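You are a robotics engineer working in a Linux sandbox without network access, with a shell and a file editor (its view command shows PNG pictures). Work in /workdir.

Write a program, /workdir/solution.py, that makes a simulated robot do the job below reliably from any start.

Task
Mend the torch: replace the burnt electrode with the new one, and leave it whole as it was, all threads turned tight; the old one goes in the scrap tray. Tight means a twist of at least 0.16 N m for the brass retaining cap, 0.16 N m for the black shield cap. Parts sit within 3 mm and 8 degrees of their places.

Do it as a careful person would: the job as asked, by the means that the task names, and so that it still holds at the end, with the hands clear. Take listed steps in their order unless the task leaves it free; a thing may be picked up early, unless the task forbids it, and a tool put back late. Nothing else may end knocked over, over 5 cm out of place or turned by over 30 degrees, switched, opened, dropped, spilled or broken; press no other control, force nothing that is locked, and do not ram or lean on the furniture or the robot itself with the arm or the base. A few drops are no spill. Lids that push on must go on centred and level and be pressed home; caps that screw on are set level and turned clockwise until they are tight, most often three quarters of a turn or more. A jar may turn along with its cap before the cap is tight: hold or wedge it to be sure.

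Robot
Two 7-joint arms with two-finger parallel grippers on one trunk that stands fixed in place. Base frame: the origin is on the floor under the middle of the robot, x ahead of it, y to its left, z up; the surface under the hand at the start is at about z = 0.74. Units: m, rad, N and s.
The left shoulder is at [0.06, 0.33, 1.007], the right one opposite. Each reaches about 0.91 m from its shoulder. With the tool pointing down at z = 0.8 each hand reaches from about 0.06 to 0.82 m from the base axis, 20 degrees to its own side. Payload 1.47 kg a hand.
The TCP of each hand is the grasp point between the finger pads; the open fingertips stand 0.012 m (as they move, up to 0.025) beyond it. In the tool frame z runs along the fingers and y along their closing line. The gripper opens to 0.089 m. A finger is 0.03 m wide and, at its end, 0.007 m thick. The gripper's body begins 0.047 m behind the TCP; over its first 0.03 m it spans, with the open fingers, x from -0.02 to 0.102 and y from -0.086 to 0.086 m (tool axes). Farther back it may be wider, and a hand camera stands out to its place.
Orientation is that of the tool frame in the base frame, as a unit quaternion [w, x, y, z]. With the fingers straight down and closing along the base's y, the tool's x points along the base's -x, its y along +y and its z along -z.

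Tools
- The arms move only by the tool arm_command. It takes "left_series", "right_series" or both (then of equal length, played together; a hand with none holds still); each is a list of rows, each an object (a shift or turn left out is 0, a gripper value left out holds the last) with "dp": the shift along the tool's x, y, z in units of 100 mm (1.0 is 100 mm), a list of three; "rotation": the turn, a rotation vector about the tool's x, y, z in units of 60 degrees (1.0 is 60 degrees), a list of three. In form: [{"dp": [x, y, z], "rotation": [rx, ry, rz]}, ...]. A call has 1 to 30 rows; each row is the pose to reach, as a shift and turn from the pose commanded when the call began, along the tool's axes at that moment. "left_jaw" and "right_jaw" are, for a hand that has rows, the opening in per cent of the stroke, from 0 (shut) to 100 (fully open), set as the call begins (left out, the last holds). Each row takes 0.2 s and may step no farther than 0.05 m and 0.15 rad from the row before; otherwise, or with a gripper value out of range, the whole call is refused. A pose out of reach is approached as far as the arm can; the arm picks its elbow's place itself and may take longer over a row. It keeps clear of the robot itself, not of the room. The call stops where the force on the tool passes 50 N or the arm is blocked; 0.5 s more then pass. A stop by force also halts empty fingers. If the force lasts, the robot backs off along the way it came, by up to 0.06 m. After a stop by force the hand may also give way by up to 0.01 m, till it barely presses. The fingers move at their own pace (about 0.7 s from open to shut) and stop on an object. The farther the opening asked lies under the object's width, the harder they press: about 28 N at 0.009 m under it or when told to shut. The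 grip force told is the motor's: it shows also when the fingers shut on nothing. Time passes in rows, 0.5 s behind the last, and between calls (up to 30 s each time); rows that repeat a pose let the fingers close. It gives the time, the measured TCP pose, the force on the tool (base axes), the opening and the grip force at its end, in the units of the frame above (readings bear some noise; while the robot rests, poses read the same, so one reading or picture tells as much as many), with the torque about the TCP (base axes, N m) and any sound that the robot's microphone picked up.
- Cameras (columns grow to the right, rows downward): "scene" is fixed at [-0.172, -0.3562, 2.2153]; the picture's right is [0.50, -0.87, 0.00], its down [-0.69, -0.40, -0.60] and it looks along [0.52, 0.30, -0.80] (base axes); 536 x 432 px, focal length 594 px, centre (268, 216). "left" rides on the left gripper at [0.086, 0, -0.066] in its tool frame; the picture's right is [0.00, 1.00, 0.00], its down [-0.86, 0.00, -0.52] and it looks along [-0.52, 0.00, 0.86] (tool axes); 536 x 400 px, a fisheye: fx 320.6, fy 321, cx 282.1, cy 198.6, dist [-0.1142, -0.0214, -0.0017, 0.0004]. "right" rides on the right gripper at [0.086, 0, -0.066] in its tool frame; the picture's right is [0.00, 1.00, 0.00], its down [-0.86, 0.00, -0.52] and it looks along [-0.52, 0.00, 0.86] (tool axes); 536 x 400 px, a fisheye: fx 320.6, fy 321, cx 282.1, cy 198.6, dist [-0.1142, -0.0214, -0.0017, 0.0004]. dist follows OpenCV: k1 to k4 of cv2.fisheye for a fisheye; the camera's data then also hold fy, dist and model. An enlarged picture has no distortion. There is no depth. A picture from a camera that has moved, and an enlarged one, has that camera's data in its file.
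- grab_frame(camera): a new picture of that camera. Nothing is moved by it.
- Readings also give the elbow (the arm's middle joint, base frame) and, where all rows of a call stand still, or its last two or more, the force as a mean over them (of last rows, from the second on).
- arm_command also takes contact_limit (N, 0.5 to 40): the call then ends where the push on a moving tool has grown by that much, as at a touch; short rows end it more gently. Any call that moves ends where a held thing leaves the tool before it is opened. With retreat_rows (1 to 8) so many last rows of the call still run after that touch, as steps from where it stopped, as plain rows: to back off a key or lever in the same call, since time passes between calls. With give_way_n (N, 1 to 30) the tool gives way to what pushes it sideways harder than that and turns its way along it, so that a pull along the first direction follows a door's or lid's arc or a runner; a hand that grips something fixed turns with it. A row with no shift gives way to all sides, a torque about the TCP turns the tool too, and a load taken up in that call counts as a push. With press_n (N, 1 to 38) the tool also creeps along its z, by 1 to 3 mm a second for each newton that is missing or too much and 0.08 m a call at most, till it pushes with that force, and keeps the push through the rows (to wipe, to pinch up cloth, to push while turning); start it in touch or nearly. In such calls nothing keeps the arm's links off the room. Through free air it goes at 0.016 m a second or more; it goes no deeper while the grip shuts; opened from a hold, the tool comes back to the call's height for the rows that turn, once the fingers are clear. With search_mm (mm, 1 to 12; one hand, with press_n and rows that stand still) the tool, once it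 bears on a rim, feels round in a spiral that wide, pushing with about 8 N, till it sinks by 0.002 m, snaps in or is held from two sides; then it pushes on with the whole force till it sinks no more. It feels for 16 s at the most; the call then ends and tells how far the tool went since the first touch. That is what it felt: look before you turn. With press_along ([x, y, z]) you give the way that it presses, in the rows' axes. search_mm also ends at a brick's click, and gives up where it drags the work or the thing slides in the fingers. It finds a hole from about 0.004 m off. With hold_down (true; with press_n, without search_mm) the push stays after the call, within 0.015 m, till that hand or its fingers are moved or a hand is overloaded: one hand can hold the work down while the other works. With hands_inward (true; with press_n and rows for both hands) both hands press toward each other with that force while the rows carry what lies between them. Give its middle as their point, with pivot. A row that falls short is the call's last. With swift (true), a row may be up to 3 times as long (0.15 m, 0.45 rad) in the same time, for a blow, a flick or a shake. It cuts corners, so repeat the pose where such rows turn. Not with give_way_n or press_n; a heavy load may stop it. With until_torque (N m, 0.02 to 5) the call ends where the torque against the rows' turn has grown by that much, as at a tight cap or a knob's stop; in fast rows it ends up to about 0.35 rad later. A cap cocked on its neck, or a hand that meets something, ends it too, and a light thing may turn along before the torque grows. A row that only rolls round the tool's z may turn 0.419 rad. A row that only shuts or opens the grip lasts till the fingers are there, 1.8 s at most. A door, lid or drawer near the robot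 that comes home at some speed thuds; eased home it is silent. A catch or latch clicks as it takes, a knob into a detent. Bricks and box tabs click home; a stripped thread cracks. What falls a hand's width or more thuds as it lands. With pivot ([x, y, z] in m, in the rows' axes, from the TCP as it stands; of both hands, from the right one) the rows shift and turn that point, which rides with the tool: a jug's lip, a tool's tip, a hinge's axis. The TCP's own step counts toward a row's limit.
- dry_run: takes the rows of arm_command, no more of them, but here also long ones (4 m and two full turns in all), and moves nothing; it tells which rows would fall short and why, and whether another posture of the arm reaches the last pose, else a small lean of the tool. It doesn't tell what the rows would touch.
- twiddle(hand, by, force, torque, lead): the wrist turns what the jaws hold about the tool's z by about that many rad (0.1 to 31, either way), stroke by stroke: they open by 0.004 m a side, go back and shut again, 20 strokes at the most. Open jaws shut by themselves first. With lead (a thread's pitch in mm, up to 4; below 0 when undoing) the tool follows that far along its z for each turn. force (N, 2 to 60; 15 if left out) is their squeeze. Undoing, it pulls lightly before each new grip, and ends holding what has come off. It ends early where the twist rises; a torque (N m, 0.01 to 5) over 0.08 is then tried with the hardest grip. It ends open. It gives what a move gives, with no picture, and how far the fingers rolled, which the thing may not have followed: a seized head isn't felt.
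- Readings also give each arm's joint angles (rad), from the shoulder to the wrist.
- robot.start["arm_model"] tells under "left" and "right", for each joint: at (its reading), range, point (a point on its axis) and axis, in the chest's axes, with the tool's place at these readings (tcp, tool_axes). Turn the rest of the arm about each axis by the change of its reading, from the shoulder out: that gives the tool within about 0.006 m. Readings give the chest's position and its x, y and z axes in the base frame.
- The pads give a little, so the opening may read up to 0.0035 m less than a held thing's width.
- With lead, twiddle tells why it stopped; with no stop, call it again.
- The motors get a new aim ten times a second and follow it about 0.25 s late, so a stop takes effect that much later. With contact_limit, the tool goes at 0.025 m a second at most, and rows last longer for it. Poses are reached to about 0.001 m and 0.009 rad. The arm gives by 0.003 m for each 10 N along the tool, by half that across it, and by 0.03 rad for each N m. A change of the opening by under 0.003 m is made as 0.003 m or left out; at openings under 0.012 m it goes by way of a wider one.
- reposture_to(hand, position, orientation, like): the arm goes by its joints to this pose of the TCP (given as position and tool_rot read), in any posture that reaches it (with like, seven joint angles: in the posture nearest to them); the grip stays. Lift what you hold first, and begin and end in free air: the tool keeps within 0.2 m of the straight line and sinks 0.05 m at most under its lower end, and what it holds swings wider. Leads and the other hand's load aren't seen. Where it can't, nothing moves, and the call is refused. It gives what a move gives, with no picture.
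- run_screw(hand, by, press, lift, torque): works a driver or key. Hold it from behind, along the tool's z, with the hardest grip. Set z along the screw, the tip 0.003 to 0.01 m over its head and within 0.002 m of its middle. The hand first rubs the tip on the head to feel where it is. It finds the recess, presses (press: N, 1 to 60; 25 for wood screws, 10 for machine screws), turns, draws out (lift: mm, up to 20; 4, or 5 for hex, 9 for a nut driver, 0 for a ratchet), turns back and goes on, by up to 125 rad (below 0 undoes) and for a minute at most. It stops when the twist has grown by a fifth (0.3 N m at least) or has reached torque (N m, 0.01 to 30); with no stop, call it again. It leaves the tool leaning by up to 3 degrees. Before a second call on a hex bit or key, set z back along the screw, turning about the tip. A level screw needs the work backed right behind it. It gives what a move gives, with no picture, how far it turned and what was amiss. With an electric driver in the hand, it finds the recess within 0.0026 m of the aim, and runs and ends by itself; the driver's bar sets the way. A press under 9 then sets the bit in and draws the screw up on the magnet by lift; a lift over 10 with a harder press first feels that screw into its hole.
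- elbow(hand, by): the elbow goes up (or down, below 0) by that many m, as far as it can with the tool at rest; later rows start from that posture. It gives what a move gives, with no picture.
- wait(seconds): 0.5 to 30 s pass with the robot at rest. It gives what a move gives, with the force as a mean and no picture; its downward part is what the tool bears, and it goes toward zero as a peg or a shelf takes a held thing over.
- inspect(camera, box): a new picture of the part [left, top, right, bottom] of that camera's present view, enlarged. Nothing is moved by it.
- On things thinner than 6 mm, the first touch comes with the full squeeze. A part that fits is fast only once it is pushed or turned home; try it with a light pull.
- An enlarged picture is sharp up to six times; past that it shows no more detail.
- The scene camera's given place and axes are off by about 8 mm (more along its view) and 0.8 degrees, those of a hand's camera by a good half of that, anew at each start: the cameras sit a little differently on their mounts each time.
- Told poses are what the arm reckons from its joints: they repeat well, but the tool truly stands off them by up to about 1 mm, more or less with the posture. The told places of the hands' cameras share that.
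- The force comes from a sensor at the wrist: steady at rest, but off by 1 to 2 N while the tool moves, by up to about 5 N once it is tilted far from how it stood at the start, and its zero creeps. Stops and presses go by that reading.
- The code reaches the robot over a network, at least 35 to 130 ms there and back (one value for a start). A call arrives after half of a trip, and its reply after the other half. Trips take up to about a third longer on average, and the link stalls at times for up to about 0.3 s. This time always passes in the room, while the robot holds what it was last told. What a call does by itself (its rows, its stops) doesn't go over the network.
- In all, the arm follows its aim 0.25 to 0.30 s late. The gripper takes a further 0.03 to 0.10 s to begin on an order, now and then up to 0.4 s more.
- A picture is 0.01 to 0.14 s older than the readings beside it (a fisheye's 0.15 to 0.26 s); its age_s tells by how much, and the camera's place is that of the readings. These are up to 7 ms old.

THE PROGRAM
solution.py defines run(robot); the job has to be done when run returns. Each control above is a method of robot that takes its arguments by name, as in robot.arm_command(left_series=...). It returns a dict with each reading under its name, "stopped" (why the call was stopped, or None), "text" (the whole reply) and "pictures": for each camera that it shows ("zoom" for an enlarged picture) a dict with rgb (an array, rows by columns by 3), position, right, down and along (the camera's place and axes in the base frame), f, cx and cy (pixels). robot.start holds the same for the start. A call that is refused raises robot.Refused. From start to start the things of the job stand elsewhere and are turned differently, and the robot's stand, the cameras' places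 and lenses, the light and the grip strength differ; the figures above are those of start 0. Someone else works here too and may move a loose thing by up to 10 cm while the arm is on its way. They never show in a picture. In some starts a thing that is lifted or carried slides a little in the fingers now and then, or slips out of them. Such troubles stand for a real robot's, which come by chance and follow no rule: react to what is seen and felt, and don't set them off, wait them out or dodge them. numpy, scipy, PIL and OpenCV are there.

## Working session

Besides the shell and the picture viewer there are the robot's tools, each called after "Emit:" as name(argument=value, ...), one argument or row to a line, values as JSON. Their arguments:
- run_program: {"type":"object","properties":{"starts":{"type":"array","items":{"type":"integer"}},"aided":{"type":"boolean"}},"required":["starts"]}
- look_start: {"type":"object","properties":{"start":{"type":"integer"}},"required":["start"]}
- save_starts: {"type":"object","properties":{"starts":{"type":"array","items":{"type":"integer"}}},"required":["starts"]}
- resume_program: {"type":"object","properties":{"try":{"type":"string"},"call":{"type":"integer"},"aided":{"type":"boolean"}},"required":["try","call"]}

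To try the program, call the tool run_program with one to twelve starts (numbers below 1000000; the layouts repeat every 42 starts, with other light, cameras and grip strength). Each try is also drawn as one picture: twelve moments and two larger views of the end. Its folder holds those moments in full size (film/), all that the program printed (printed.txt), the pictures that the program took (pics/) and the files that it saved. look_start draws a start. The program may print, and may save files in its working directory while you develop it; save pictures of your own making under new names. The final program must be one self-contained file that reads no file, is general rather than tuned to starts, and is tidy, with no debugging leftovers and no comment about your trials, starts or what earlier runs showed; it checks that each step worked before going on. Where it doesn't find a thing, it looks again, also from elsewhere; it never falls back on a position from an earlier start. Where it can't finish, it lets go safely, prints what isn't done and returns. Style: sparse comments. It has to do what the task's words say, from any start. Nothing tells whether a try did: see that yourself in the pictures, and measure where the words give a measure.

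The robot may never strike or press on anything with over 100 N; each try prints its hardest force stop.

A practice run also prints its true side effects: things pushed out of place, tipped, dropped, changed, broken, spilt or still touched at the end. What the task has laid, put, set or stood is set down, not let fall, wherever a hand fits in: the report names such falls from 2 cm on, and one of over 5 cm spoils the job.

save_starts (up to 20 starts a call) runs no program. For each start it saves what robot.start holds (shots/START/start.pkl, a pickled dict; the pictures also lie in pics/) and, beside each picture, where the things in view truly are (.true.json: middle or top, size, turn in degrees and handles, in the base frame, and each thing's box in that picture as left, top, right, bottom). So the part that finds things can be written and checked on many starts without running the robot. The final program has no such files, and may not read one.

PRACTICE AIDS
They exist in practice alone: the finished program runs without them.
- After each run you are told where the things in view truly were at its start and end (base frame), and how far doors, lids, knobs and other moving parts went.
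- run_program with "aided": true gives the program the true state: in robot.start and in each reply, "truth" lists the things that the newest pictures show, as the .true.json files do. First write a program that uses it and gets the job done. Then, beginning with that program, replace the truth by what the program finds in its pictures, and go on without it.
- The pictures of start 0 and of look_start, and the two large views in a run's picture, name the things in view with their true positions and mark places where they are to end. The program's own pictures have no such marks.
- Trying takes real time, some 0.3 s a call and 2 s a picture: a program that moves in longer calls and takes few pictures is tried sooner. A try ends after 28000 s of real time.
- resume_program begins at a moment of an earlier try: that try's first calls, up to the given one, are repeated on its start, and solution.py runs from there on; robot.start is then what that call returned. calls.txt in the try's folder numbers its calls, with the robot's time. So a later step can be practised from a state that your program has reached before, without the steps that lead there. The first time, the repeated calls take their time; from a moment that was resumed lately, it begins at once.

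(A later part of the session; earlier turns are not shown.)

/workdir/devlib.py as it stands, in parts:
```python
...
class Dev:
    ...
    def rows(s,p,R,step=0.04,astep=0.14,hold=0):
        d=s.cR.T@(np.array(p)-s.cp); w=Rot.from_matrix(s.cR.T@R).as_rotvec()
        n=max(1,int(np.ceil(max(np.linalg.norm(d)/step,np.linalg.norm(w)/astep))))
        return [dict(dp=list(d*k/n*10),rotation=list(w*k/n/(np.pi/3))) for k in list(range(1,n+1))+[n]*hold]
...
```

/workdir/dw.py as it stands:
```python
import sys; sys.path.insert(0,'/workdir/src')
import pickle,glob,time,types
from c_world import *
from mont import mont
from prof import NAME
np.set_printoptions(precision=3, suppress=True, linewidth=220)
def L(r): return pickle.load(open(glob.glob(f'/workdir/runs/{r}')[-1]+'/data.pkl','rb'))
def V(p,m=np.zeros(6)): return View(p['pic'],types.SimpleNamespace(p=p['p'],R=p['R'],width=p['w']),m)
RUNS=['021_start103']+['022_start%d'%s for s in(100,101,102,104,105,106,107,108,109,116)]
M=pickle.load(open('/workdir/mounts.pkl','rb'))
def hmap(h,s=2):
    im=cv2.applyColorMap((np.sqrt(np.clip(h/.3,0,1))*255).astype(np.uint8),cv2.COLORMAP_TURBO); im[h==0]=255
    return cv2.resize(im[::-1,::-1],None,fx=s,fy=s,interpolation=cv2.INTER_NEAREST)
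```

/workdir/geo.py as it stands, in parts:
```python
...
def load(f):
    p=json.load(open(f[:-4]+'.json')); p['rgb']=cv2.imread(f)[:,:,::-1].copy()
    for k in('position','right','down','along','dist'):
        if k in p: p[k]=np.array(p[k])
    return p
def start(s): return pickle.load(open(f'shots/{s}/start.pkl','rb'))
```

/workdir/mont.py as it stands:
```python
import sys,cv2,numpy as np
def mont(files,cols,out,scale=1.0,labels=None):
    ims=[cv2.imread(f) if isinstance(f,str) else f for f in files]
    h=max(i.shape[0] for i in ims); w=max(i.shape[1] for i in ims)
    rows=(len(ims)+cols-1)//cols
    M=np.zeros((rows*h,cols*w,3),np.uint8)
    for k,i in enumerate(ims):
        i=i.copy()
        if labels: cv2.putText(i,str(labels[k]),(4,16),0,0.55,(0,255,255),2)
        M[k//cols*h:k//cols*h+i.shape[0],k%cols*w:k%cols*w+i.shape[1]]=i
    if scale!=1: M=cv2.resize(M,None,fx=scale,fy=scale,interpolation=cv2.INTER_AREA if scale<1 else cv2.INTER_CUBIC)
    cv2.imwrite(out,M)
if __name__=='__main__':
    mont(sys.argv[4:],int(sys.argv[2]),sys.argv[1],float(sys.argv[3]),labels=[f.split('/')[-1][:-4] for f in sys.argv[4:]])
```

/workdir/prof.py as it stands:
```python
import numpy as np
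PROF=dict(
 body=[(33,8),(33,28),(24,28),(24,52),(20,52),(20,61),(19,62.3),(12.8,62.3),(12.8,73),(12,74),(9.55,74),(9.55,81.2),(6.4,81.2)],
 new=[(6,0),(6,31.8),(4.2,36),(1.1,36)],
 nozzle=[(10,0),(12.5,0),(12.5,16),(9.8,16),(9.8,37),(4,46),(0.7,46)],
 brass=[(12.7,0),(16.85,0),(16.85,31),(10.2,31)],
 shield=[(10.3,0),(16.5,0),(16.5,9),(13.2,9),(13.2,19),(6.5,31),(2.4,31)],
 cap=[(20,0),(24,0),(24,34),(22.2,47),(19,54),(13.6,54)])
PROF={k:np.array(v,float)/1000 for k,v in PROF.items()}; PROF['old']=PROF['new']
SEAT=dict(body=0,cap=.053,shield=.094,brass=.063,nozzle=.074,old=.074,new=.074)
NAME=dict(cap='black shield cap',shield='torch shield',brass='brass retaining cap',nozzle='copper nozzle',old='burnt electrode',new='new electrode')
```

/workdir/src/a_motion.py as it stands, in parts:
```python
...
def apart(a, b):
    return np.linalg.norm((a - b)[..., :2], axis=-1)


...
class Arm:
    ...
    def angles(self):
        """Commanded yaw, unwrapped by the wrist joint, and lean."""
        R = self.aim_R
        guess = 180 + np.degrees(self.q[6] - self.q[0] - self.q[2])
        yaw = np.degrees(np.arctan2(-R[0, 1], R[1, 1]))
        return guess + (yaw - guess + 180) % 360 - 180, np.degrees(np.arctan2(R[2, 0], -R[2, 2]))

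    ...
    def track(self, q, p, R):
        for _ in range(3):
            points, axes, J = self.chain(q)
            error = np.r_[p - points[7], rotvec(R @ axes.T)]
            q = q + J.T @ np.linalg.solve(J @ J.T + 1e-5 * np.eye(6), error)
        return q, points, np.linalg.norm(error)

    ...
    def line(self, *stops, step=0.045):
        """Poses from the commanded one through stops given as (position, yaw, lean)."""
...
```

Emit:
run_program(
  starts=[42,44,47,55,56,60],
  aided=true,
)

```text
start 42: the program ran to its end; ended at 614 s after 397 calls; force stops 0; side effects: none; picture: runs/028_start42/film.png
truly, at the start (base frame, m): new electrode middle [0.69, -0.012, 0.758], turned -116.0 degrees; torch shield middle [0.65, 0.16, 0.85], turned -90.0 degrees; black shield cap middle [0.65, 0.16, 0.82], turned -90.0 degrees; plasma scrap top [0.608, 0.027, 0.744], turned -74.0 degrees; blue wire guide middle [0.605, -0.174, 0.755], turned -90.0 degrees; drive roll middle [0.61, -0.088, 0.747], turned -90.0 degrees
truly, at the end (base frame, m): new electrode middle [0.562, 0.129, 0.746], turned 90.0 degrees; copper nozzle middle [0.474, 0.128, 0.763], turned -91.0 degrees; black shield cap middle [0.538, 0.176, 0.767], turned 44.0 degrees; burnt electrode middle [0.606, 0.027, 0.762], turned -149.0 degrees; plasma scrap top [0.608, 0.027, 0.744], turned -74.0 degrees; scrap tray middle [0.608, 0.027, 0.752], turned -74.0 degrees; drive roll middle [0.61, -0.088, 0.747], turned -90.0 degrees; leaflet middle [0.935, 0.176, 0.873], turned -105.0 degrees; drive roll middle [0.69, -0.088, 0.747], turned -90.0 degrees; black roll knob middle [0.785, -0.09, 0.749], turned -90.0 degrees; blue wire guide middle [0.605, -0.174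, 0.755], turned -90.0 degrees
DROP black  [  0   0 136]
Looking for it again: x.
DROP brass  [  0   0 132]
Looking for it again: x.
DROP nozzle [  0   0 172]
Looking for it again: x.
  found new el [  39 -172   18] tilt 0/0 err 1 0.67 1
DROP new el [-65 -33 179]
Looking for it again: x.
[c265 p126] SOUND ['the left forearm leant on something, up to 66 N'] [0.5573 0.2157 0.9758]
Stopped: the arm is blocked. Not done: fit the new electrode, fit the nozzle, fit the brass retaining cap, fit the shield, fit the black shield cap.
t 614.5 calls 266 pics 127 reposes 8

start 44: the program ran to its end; ended at 145 s after 80 calls; force stops 0; side effects: none; picture: runs/028_start44/film.png
truly, at the start (base frame, m): new electrode middle [0.649, 0.246, 0.758], turned 54.0 degrees; torch shield middle [0.6, 0.16, 0.85], turned -90.0 degrees; black shield cap middle [0.6, 0.16, 0.82], turned -90.0 degrees; plasma scrap top [0.751, 0.156, 0.744], turned 149.0 degrees; drive roll middle [0.56, -0.088, 0.747], turned -90.0 degrees; blue wire guide middle [0.555, -0.174, 0.755], turned -90.0 degrees
truly, at the end (base frame, m): new electrode middle [0.649, 0.246, 0.758], turned 54.0 degrees; copper nozzle middle [0.6, 0.16, 0.837], turned -90.0 degrees; torch shield middle [0.6, 0.16, 0.85], turned -90.0 degrees; brass retaining cap middle [0.6, 0.16, 0.819], turned -90.0 degrees; black shield cap middle [0.417, 0.007, 0.767], turned -144.0 degrees; plasma scrap top [0.751, 0.156, 0.744], turned 149.0 degrees; drive roll middle [0.56, -0.088, 0.747], turned -90.0 degrees; scrap tray middle [0.751, 0.156, 0.752], turned 149.0 degrees; drive roll middle [0.64, -0.088, 0.747], turned -90.0 degrees; blue wire guide middle [0.555, -0.174, 0.755], turned -90.0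 degrees; white wire guide middle [0.615, -0.17, 0.755], turned -90.0 degrees; black roll knob middle [0.735, -0.09, 0.749], turned -90.0 degrees; brass wire guide middle [0.675, -0.173, 0.755], turned -90.0 degrees; pressure arm middle [0.568, -0.582, 0.752], turned -90.0 degrees
DROP black  [-40   5 180]
Looking for it again: x.
[c60 p17] SOUND ['the left forearm leant on something, up to 56 N'] [0.4659 0.1608 0.9286]
Stopped: the arm is blocked. Not done: take off the black shield cap, take off the shield, take off the brass retaining cap, take off the nozzle, scrap the burnt electrode, fit the new electrode, fit the nozzle, fit the brass retaining cap, fit the shield, fit the black shield cap.
t 144.8 calls 61 pics 18 reposes 5

start 47: the program ran to its end; ended at 570 s after 337 calls; force stops 0; side effects: none; picture: runs/028_start47/film.png
truly, at the start (base frame, m): new electrode middle [0.528, 0.106, 0.758], turned -151.0 degrees; torch shield middle [0.6, 0.16, 0.85], turned -90.0 degrees; black shield cap middle [0.6, 0.16, 0.82], turned -90.0 degrees; plasma scrap top [0.589, 0.006, 0.744], turned -88.0 degrees; drive roll middle [0.56, -0.088, 0.747], turned -90.0 degrees; blue wire guide middle [0.555, -0.174, 0.755], turned -90.0 degrees; white wire guide middle [0.615, -0.17, 0.755], turned -90.0 degrees; scrap tray middle [0.589, 0.006, 0.752], turned -88.0 degrees; drive roll middle [0.64, -0.088, 0.747], turned -90.0 degrees; brass wire guide middle [0.675, -0.173, 0.755], turned -90.0 degrees; black roll knob middle [0.735, -0.09, 0.749], turned -90.0 degrees; black roll knob middle [0.735, -0.16, 0.749], turned -90.0 degrees
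truly, at the end (base frame, m): new electrode middle [0.6, 0.16, 0.832], turned -150.0 degrees; copper nozzle middle [0.6, 0.16, 0.837], turned -90.0 degrees; torch shield middle [0.6, 0.16, 0.85], turned -175.0 degrees; brass retaining cap middle [0.6, 0.16, 0.819], turned 104.0 degrees; black shield cap middle [0.6, 0.16, 0.82], turned 106.0 degrees; burnt electrode middle [0.588, 0.004, 0.762], turned -90.0 degrees; plasma scrap top [0.589, 0.006, 0.744], turned -88.0 degrees; scrap tray middle [0.589, 0.006, 0.752], turned -88.0 degrees; pressure arm middle [0.568, -0.582, 0.752], turned -90.0 degrees; drive roll middle [0.56, -0.088, 0.747], turned -90.0 degrees; drive roll middle [0.64, -0.088, 0.747], turned -90.0 degrees; pressure arm middle [0.663, -0.582, 0.752], turned -90.0 degrees; leaflet middle [0.916, 0.082, 0.873], turned -98.0 degrees; black roll knob middle [0.735, -0.09, 0.749], turned -90.0 degrees; blue wire guide middle [0.555, -0.174, 0.755], turned -90.0 degrees; white wire guide middle [0.615, -0.17, 0.755], turned -90.0 degrees
DROP shield [-54 -10 179]
Looking for it again: x.
  found shield [-301  -10   15] tilt 0/0 err 1 0.74 1
The brass retaining cap is turned to 0.30 N m.
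The black shield cap is turned to 0.28 N m.
The torch is mended.
t 570.0 calls 272 pics 64 reposes 8

start 55: the program ran to its end; ended at 339 s after 214 calls; force stops 0; side effects: plasma outer on the floor; picture: runs/028_start55/film.png
truly, at the start (base frame, m): new electrode middle [0.647, 0.121, 0.758], turned -178.0 degrees; torch shield middle [0.55, 0.16, 0.85], turned -90.0 degrees; black shield cap middle [0.55, 0.16, 0.82], turned -90.0 degrees; plasma scrap top [0.553, 0.018, 0.744], turned -66.0 degrees; drive roll middle [0.51, -0.088, 0.747], turned -90.0 degrees; blue wire guide middle [0.505, -0.174, 0.755], turned -90.0 degrees; white wire guide middle [0.565, -0.17, 0.755], turned -90.0 degrees; scrap tray middle [0.553, 0.018, 0.752], turned -66.0 degrees; drive roll middle [0.59, -0.088, 0.747], turned -90.0 degrees; brass wire guide middle [0.625, -0.172, 0.755], turned -90.0 degrees; black roll knob middle [0.685, -0.09, 0.749], turned -90.0 degrees; black roll knob middle [0.685, -0.16, 0.749], turned -90.0 degrees
truly, at the end (base frame, m): new electrode middle [0.647, 0.121, 0.758], turned -178.0 degrees; torch shield middle [0.55, 0.16, 0.85], turned -90.0 degrees; brass retaining cap middle [0.55, 0.16, 0.819], turned -90.0 degrees; plasma scrap top [0.553, 0.018, 0.744], turned -66.0 degrees; pressure arm middle [0.518, -0.582, 0.752], turned -90.0 degrees; pressure arm middle [0.613, -0.582, 0.752], turned -90.0 degrees; blue wire guide middle [0.505, -0.174, 0.755], turned -90.0 degrees; drive roll middle [0.51, -0.088, 0.747], turned -90.0 degrees; white wire guide middle [0.565, -0.17, 0.755], turned -90.0 degrees
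Looking for it again: the black shield cap slipped out of the fingers.
Stopped: it found no way there; nothing moved. Not done: take off the black shield cap, take off the shield, take off the brass retaining cap, take off the nozzle, scrap the burnt electrode, fit the new electrode, fit the nozzle, fit the brass retaining cap, fit the shield, fit the black shield cap.
t 339.4 calls 113 pics 99 reposes 15

start 56: the program ran to its end; ended at 652 s after 372 calls; force stops 0; side effects: plasma spent was dropped, not set down; pressed on wallx- with the arm or base; picture: runs/028_start56/film.png
truly, at the start (base frame, m): new electrode middle [0.555, 0.361, 0.758], turned -99.0 degrees; torch shield middle [0.6, 0.26, 0.85], turned -90.0 degrees; black shield cap middle [0.6, 0.26, 0.82], turned -90.0 degrees; plasma scrap top [0.55, 0.111, 0.744], turned 128.0 degrees; blue wire guide middle [0.555, -0.074, 0.755], turned -90.0 degrees; drive roll middle [0.56, 0.012, 0.747], turned -90.0 degrees; scrap tray middle [0.55, 0.111, 0.752], turned 128.0 degrees; white wire guide middle [0.615, -0.07, 0.755], turned -90.0 degrees; drive roll middle [0.64, 0.012, 0.747], turned -90.0 degrees; brass wire guide middle [0.675, -0.073, 0.755], turned -90.0 degrees
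truly, at the end (base frame, m): copper nozzle middle [0.6, 0.26, 0.837], turned -90.0 degrees; torch shield middle [0.392, 0.243, 0.755], turned -89.0 degrees; brass retaining cap middle [0.522, 0.39, 0.757], turned 60.0 degrees; black shield cap middle [0.478, 0.278, 0.764], turned -180.0 degrees; burnt electrode middle [0.539, 0.124, 0.75], turned -134.0 degrees; plasma scrap top [0.55, 0.111, 0.744], turned 128.0 degrees; scrap tray middle [0.55, 0.111, 0.752], turned 128.0 degrees; pressure arm middle [0.568, -0.482, 0.752], turned -90.0 degrees; leaflet middle [0.849, 0.259, 0.873], turned -94.0 degrees; pressure arm middle [0.663, -0.482, 0.752], turned -90.0 degrees; drive roll middle [0.56, 0.012, 0.747], turned -90.0 degrees; drive roll middle [0.64, 0.012, 0.747], turned -90.0 degrees
DROP black  [-112   16   99]
Looking for it again: x.
  found black  [-107  -84   27] tilt 180/180 err 1 0.76 1
DROP shield [  0   0 143]
Looking for it again: x.
DROP burnt  [ -42 -119  179]
Looking for it again: x.
  found burnt  [ -42 -119   22] tilt 0/0 err 1 0.82 8
DROP brass  [-160  111  150]
Looking for it again: x.
  found brass  [-223   94   15] tilt 180/180 err 1 0.90 1
[c258 p99] SOUND ['the left forearm leant on something, up to 282 N'] [0.4738 0.3815 0.8911]
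Stopped: the arm is blocked. Not done: fit the brass retaining cap, fit the shield, fit the black shield cap.
[c259 p99] SOUND ['the left forearm leant on something, up to 51 N'] [0.4751 0.3836 0.9211]
t 651.5 calls 267 pics 101 reposes 19

start 60: the program ran to its end; ended at 719 s after 432 calls; force stops 0; side effects: none; picture: runs/028_start60/film.png
truly, at the start (base frame, m): new electrode middle [0.664, 0.149, 0.758], turned 70.0 degrees; torch shield middle [0.65, 0.26, 0.85], turned -90.0 degrees; black shield cap middle [0.65, 0.26, 0.82], turned -90.0 degrees; plasma scrap top [0.583, 0.109, 0.744], turned 87.0 degrees; blue wire guide middle [0.605, -0.074, 0.755], turned -90.0 degrees; drive roll middle [0.61, 0.012, 0.747], turned -90.0 degrees; scrap tray middle [0.583, 0.109, 0.752], turned 87.0 degrees; white wire guide middle [0.665, -0.07, 0.755], turned -90.0 degrees; drive roll middle [0.69, 0.012, 0.747], turned -90.0 degrees; brass wire guide middle [0.725, -0.073, 0.755], turned -90.0 degrees; black roll knob middle [0.785, 0.01, 0.749], turned -90.0 degrees; black roll knob middle [0.785, -0.06, 0.749], turned -90.0 degrees
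truly, at the end (base frame, m): new electrode middle [0.65, 0.26, 0.832], turned 75.0 degrees; copper nozzle middle [0.65, 0.26, 0.837], turned -150.0 degrees; torch shield middle [0.65, 0.26, 0.85], turned -90.0 degrees; brass retaining cap middle [0.65, 0.26, 0.819], turned 78.0 degrees; black shield cap middle [0.65, 0.26, 0.82], turned 50.0 degrees; burnt electrode middle [0.583, 0.112, 0.762], turned -90.0 degrees; plasma scrap top [0.583, 0.109, 0.744], turned 87.0 degrees; scrap tray middle [0.583, 0.109, 0.752], turned 87.0 degrees; drive roll middle [0.61, 0.012, 0.747], turned -90.0 degrees; drive roll middle [0.69, 0.012, 0.747], turned -90.0 degrees; pressure arm middle [0.618, -0.482, 0.752], turned -90.0 degrees; blue wire guide middle [0.605, -0.074, 0.755], turned -90.0 degrees; white wire guide middle [0.665, -0.07, 0.755], turned -90.0 degrees; black roll knob middle [0.785, 0.01, 0.749], turned -90.0 degrees; brass wire guide middle [0.725, -0.073, 0.755], turned -90.0 degrees; pressure arm middle [0.713, -0.482, 0.752], turned -90.0 degrees
DROP black  [  0   0 124]
Looking for it again: x.
DROP shield [  0   0 165]
Looking for it again: x.
DROP brass  [-95  34 180]
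Looking for it again: x.
  found brass  [-13 130  15] tilt 0/0 err 1 0.83 1
DROP nozzle [-74 -13 179]
Looking for it again: x.
  found nozzle [-75 -13  23] tilt 0/0 err 1 0.79 1
  found nozzle [-75 -13  23] tilt 0/0 err 1 0.76 1
DROP new el [  13 -111   61]
Looking for it again: x.
  found new el [  12 -111   18] tilt 0/0 err 1 0.68 1
The brass retaining cap is turned to 0.30 N m.
The black shield cap is turned to 0.27 N m.
The torch is mended.
t 719.4 calls 337 pics 90 reposes 6
```

```bash
cd /workdir && cat > ql.py <<'E'
from dw import *
r,a,b=sys.argv[1],int(sys.argv[2]),int(sys.argv[3]); D=L(r); print(r,'wall',round(D['table']['wall'],3))
for i in range(a,min(b,len(D['log']))):
    l=D['log'][i]; R=l['R']; print(i,l['t'],l['p'],'y%.0f l%.0f'%(np.degrees(np.arctan2(-R[0,1],R[1,1]))%360,np.degrees(np.arctan2(R[2,0],-R[2,2]))),l['q'].round(2),np.array(l['elbow']).round(2),'REPOSE' if 'like' in l['kw'] else '',l['w'],(l['stop'] or '')[15:50])
E
python ql.py 028_start42 258 266; python ql.py 028_start44 54 61; python ql.py 028_start56 252 259; python ql.py 028_start55 49 56; python - <<'E'
import pickle,numpy as np
st=pickle.load(open('/workdir/shots/0/start.pkl','rb')); m=st['arm_model']['left']
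for k in m: print(k,np.array(m[k]).round(3).tolist())
E
```

```text
028_start42 wall 0.492
258 586.9 [0.429 0.26  0.98 ] y90 l30 [ 2.    0.51 -2.26  2.33  0.88  1.46 -2.18] [0.05 0.21 1.28]  0.0 
259 590.8 [ 0.704 -0.092  0.98 ] y180 l45 [ 1.43  1.34 -1.53  1.26  1.17  0.83  0.23] [0.15 0.06 1.07]  0.0 
260 593.2 [0.767 0.082 0.98 ] y140 l45 [ 1.06  0.93 -1.19  1.47  1.64  0.94 -1.24] [0.22 0.14 1.17]  0.0 
261 597.7 [0.55 0.13 0.98] y90 l30 [ 1.42  0.52 -1.47  1.9   1.07  1.4  -1.94] [0.13 0.19 1.26]  0.0 
262 601.5 [0.622 0.007 0.979] y170 l30 [ 1.67  1.08 -1.58  1.74  1.22  0.99 -0.28] [0.09 0.07 1.15]  0.0 
263 604.1 [0.62  0.281 0.98 ] y180 l30 [ 1.54  0.92 -1.72  2.11  1.27  0.93 -0.7 ] [0.12 0.1  1.19]  0.0 
264 613.3 [0.557 0.216 0.976] y186 l30 [ 1.14 -0.21 -0.85  2.33 -0.72  0.56  0.91] [0.08 0.37 1.3 ]  0.0 4 (left hand): the arm was blocked 
265 614.5 [0.557 0.216 0.976] y186 l30 [ 1.14 -0.21 -0.85  2.33 -0.72  0.56  0.91] [0.08 0.37 1.3 ]  0.0266 
028_start44 wall 0.491
54 131.2 [0.559 0.165 0.92 ] y45 l-0 [ 0.86  0.27 -0.59  1.9   0.17  1.02 -2.16] [0.16 0.26 1.28]  0.0472 
55 133.6 [0.488 0.175 0.919] y90 l0 [ 0.97  0.   -0.62  2.18  0.    0.95 -1.23] [0.11 0.31 1.3 ]  0.0592 
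56 134.8 [0.488 0.175 0.919] y90 l0 [ 0.97  0.   -0.62  2.18  0.    0.95 -1.23] [0.11 0.31 1.3 ]  0.0592 
57 136.1 [0.488 0.175 0.919] y90 l0 [ 0.97  0.   -0.62  2.18  0.    0.95 -1.23] [0.11 0.31 1.3 ]  0.0 
58 140.7 [0.488 0.175 0.919] y90 l0 [ 1.85  0.1  -1.53  2.18  0.12  0.96 -1.32] [0.1  0.28 1.3 ] REPOSE 0.0 
59 143.3 [0.466 0.161 0.929] y110 l5 [ 1.49 -0.21 -1.08  2.28 -0.17  0.91 -0.71] [0.1  0.37 1.3 ]  0.0 5 (left hand): the arm was blocked 
60 144.8 [0.466 0.161 0.929] y110 l5 [ 1.49 -0.21 -1.08  2.28 -0.17  0.91 -0.71] [0.1  0.37 1.3 ]  0.0633 
028_start56 wall 0.596
252 621.3 [0.388 0.354 0.77 ] y180 l-28 [ 0.14  0.29 -0.2   2.31  0.03  1.04 -0.08] [0.19 0.32 1.27]  0.0479 
253 622.8 [0.388 0.354 0.77 ] y180 l-28 [ 0.14  0.29 -0.2   2.31  0.03  1.04 -0.08] [0.19 0.32 1.27]  0.0479 
254 624.4 [0.388 0.354 0.77 ] y180 l-28 [ 0.14  0.29 -0.2   2.31  0.03  1.04 -0.08] [0.19 0.32 1.27]  0.0333 
255 628.9 [0.387 0.354 0.92 ] y180 l-28 [ 0.15 -0.01 -0.2   2.17 -0.03  1.47 -0.04] [0.11 0.33 1.3 ]  0.0333 
256 630.7 [0.387 0.354 0.92 ] y180 l-28 [ 0.15 -0.01 -0.2   2.17 -0.03  1.47 -0.04] [0.11 0.33 1.3 ] REPOSE 0.0333 
257 635.1 [0.474 0.382 0.891] y152 l45 [ 0.88 -0.64 -1.18  2.83  0.41  0.02 -1.3 ] [-0.    0.48  1.25]  0.0333 14 (left hand): the arm was blocked
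258 638.1 [0.475 0.384 0.921] y152 l45 [ 0.71 -0.63 -1.01  2.81  0.39  0.12 -1.23] [-0.02  0.46  1.26]  0.0333 
028_start55 wall 0.488
49 119.0 [0.55  0.161 0.832] y20 l-0 [-0.04  0.36  0.39  2.02 -0.19  0.79 -2.33] [0.21 0.32 1.26]  0.0631 
50 120.7 [0.55  0.161 0.832] y20 l-0 [-0.04  0.36  0.39  2.02 -0.19  0.79 -2.33] [0.21 0.32 1.26]  0.0468 
51 121.7 [0.55  0.161 0.836] y20 l-0 [-0.04  0.35  0.4   2.02 -0.19  0.8  -2.33] [0.21 0.32 1.26]  0.0468 
52 124.0 [0.55  0.161 0.92 ] y20 l-0 [-0.07  0.22  0.43  1.93 -0.11  1.01 -2.38] [0.17 0.32 1.28]  0.0468 
53 126.4 [0.453 0.174 0.921] y80 l0 [-0.04 -0.1   0.4   2.29  0.05  0.95 -1.41] [0.08 0.31 1.3 ]  0.0 9 (left hand): the held thing left 
54 134.1 [0.323 0.099 0.98 ] y210 l30 [-0.27 -1.08  1.06  2.52  0.48  1.09  0.93] [-0.17  0.22  1.17]  0.0 
55 136.9 [0.589 0.02  0.979] y180 l30 [-1.42 -0.55  1.87  1.92  0.4   0.61  0.34] [0.08 0.16 1.25]  0.0 
at [0.417, -0.414, -0.102, 2.14, -0.042, 1.412, -2.811]
range [[-3.054, 3.054], [-2.025, 2.059], [-3.054, 3.054], [-0.052, 3.159], [-3.054, 3.054], [-1.658, 3.107], [-3.054, 3.054]]
point [[0.06, 0.33, 0.0], [0.06, 0.33, 0.0], [-0.048, 0.378, 0.268], [-0.002, 0.363, 0.289], [0.331, 0.252, 0.312], [0.331, 0.252, 0.312], [0.403, 0.228, 0.215]]
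axis [[0.0, 0.0, -1.0], [0.405, 0.914, 0.0], [0.368, -0.163, -0.916], [0.318, 0.947, -0.041], [-0.934, 0.321, 0.157], [0.325, 0.946, 0.001], [-0.001, -0.001, 1.0]]Traceback (most recent call last):
  File "<stdin>", line 3, in <module>
numpy._core._exceptions._UFuncOutputCastingError: Cannot cast ufunc 'multiply' output from dtype('float64') to dtype('bool') with casting rule 'same_kind'
```

```bash
cd /workdir && cat > pred.py <<'E'
from dw import *
from d_job import *
st=pickle.load(open('shots/0/start.pkl','rb'))
a=Arm(types.SimpleNamespace(start=st),'left'); rows=[]; rep=[]
for f in sorted(glob.glob('runs/028_*')+glob.glob('runs/026_*1[79]*')):
    D=L(f[5:]); G=D['log']
    for i in range(2,len(G)):
        l0,l1=G[i-1],G[i]
        if 'like' in l1['kw']:
            rep.append((np.abs(l1['q']-l0['q']).max(),l1['t']-l0['t'],np.abs(l1['q']-l1['kw']['like']).max())); continue
        d=np.linalg.norm(l1['p']-l0['p'])
        if d<.06: continue
        a.q,a.aim_p,a.aim_R=l1['q'],l1['p'],l1['R']; y1,e1=a.angles()
        a.q,a.aim_p,a.aim_R=l0['q'],l0['p'],l0['R']; q=a.q
        for p,R in a.line((l1['p'],y1,e1)): q,pts,_=a.track(q,p,R)
        q,pts,_=a.track(q,p,R)
        rows.append((abs(l0['q'][2]),apart(l1['p'],l0['p'])>.03,l1['elbow'][1]-pts[3,1],l1['q'][2]-q[2],l0['q'][2],min(l0['q'][5],l1['q'][5]),max(l0['q'][3],l1['q'][3])))
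R=np.array(rows)
for lat in(0,1):
  for lo,hi in((0,.3),(.3,.6),(.6,1),(1,4)):
    s=R[(R[:,0]>=lo)&(R[:,0]<hi)&(R[:,1]==lat)]
    if len(s): print('lateral' if lat else 'vertical',lo,hi,len(s),'elbow err pct50/95/max',np.percentile(abs(s[:,2]),[50,95,100]),'q2 err',np.percentile(abs(s[:,3]),[50,95,100]))
print(R[np.argsort(-abs(R[:,2]))[:14]].round(2))
rep=np.array(rep); print(rep[np.argsort(rep[:,0])][::8].round(2).tolist())
E
python pred.py; tail -3 runs/028_start55/say.txt; tail -3 runs/028_start55/calls.txt; python ql.py 028_start55 107 113
```

```text
vertical 0 0.3 278 elbow err pct50/95/max [0.    0.003 0.004] q2 err [0.006 0.031 0.042]
vertical 0.3 0.6 167 elbow err pct50/95/max [0.001 0.003 0.004] q2 err [0.006 0.031 0.073]
vertical 0.6 1 22 elbow err pct50/95/max [0.001 0.005 0.014] q2 err [0.016 0.035 0.068]
vertical 1 4 87 elbow err pct50/95/max [0.001 0.01  0.019] q2 err [0.005 0.047 0.097]
lateral 0 0.3 242 elbow err pct50/95/max [0.001 0.003 0.01 ] q2 err [0.012 0.042 0.097]
lateral 0.3 0.6 137 elbow err pct50/95/max [0.001 0.003 0.019] q2 err [0.011 0.041 0.082]
lateral 0.6 1 30 elbow err pct50/95/max [0.002 0.007 0.026] q2 err [0.017 0.074 0.09 ]
lateral 1 4 98 elbow err pct50/95/max [0.002 0.017 0.296] q2 err [0.011 0.167 0.988]
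[[ 1.72  1.    0.3   0.99 -1.72  0.56  2.33]
 [ 1.04  1.    0.03  0.13  1.04  1.45  2.51]
 [ 1.07  1.   -0.03  0.03 -1.07  1.1   2.26]
 [ 1.    1.   -0.03  0.09 -1.    1.02  2.28]
 [ 1.06  1.    0.02 -0.09  1.06  0.48  2.37]
 [ 2.01  1.    0.02 -0.15  2.01  0.47  2.64]
 [ 0.38  1.    0.02 -0.08  0.38  0.18  2.64]
 [ 1.92  0.   -0.02  0.05  1.92  0.6   2.52]
 [ 2.38  1.   -0.02  0.05  2.38  0.95  2.51]
 [ 2.74  1.    0.02 -0.16  2.74  0.41  2.38]
 [ 1.03  1.   -0.02 -0.01 -1.03  0.55  2.34]
 [ 1.22  1.   -0.02  0.04 -1.22  1.18  2.51]
 [ 2.72  1.   -0.01 -0.3   2.72  0.79  2.64]
 [ 0.96  0.    0.01  0.07 -0.96  0.49  2.61]]
[[0.0, 1.6, 0.51], [0.16, 2.7, 0.07], [0.22, 1.2, 0.01], [0.24, 1.4, 0.02], [0.26, 1.6, 0.01], [0.33, 1.3, 0.27], [0.51, 3.4, 0.26], [0.57, 2.1, 0.02], [0.7, 2.5, 0.04], [0.96, 5.0, 0.01], [2.46, 6.4, 0.27]]
[c111 p96]   match black shield cap [ 0.818  -0.1059  0.764 ] [-0.0383 -0.9984  0.0421] [0.1674] 0.06666667
[c111 p96]   match black shield cap [ 0.8321 -0.1053  0.764 ] [-0.0037 -0.9993  0.036 ] [0.1574] 0.0
[c111 p96] examined [ 0.8142 -0.1398  0.74  ] (np.float64(0.38704079656173107), array([0.7517, 0.1161, 0.764 ]), array([ 0.9741, -0.0139,  0.2258]))
211 337.7 s grab_frame
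212 337.8 s inspect
213 339.4 s arm_command
028_start55 wall 0.488
107 322.5 [ 0.725 -0.065  0.98 ] y150 l30 [ 0.44  0.74  0.16  1.16 -0.16  0.73  0.1 ] [0.27 0.22 1.19]  0.0 
108 324.1 [ 0.739 -0.043  0.98 ] y140 l30 [ 0.32  0.76  0.26  1.13 -0.1   0.75 -0.18] [0.28 0.24 1.18]  0.0 
109 329.0 [ 0.664 -0.139  0.98 ] y180 l30 [ 0.81  0.82 -0.12  0.97 -0.31  0.98  0.87] [0.24 0.15 1.17]  0.0 
110 331.5 [ 0.699 -0.043  0.981] y140 l30 [ 0.32  0.61  0.26  1.38 -0.08  0.65 -0.15] [0.25 0.25 1.22]  0.0 
111 337.6 [ 0.213 -0.182  0.98 ] y171 l30 [ 1.09  0.12  0.39  1.96 -0.65  1.04  1.66] [0.08 0.25 1.29]  0.0 
112 339.4 [ 0.215 -0.182  0.981] y172 l30 [ 1.08  0.12  0.39  1.96 -0.65  1.04  1.65] [0.08 0.25 1.29]  0.0631 
```

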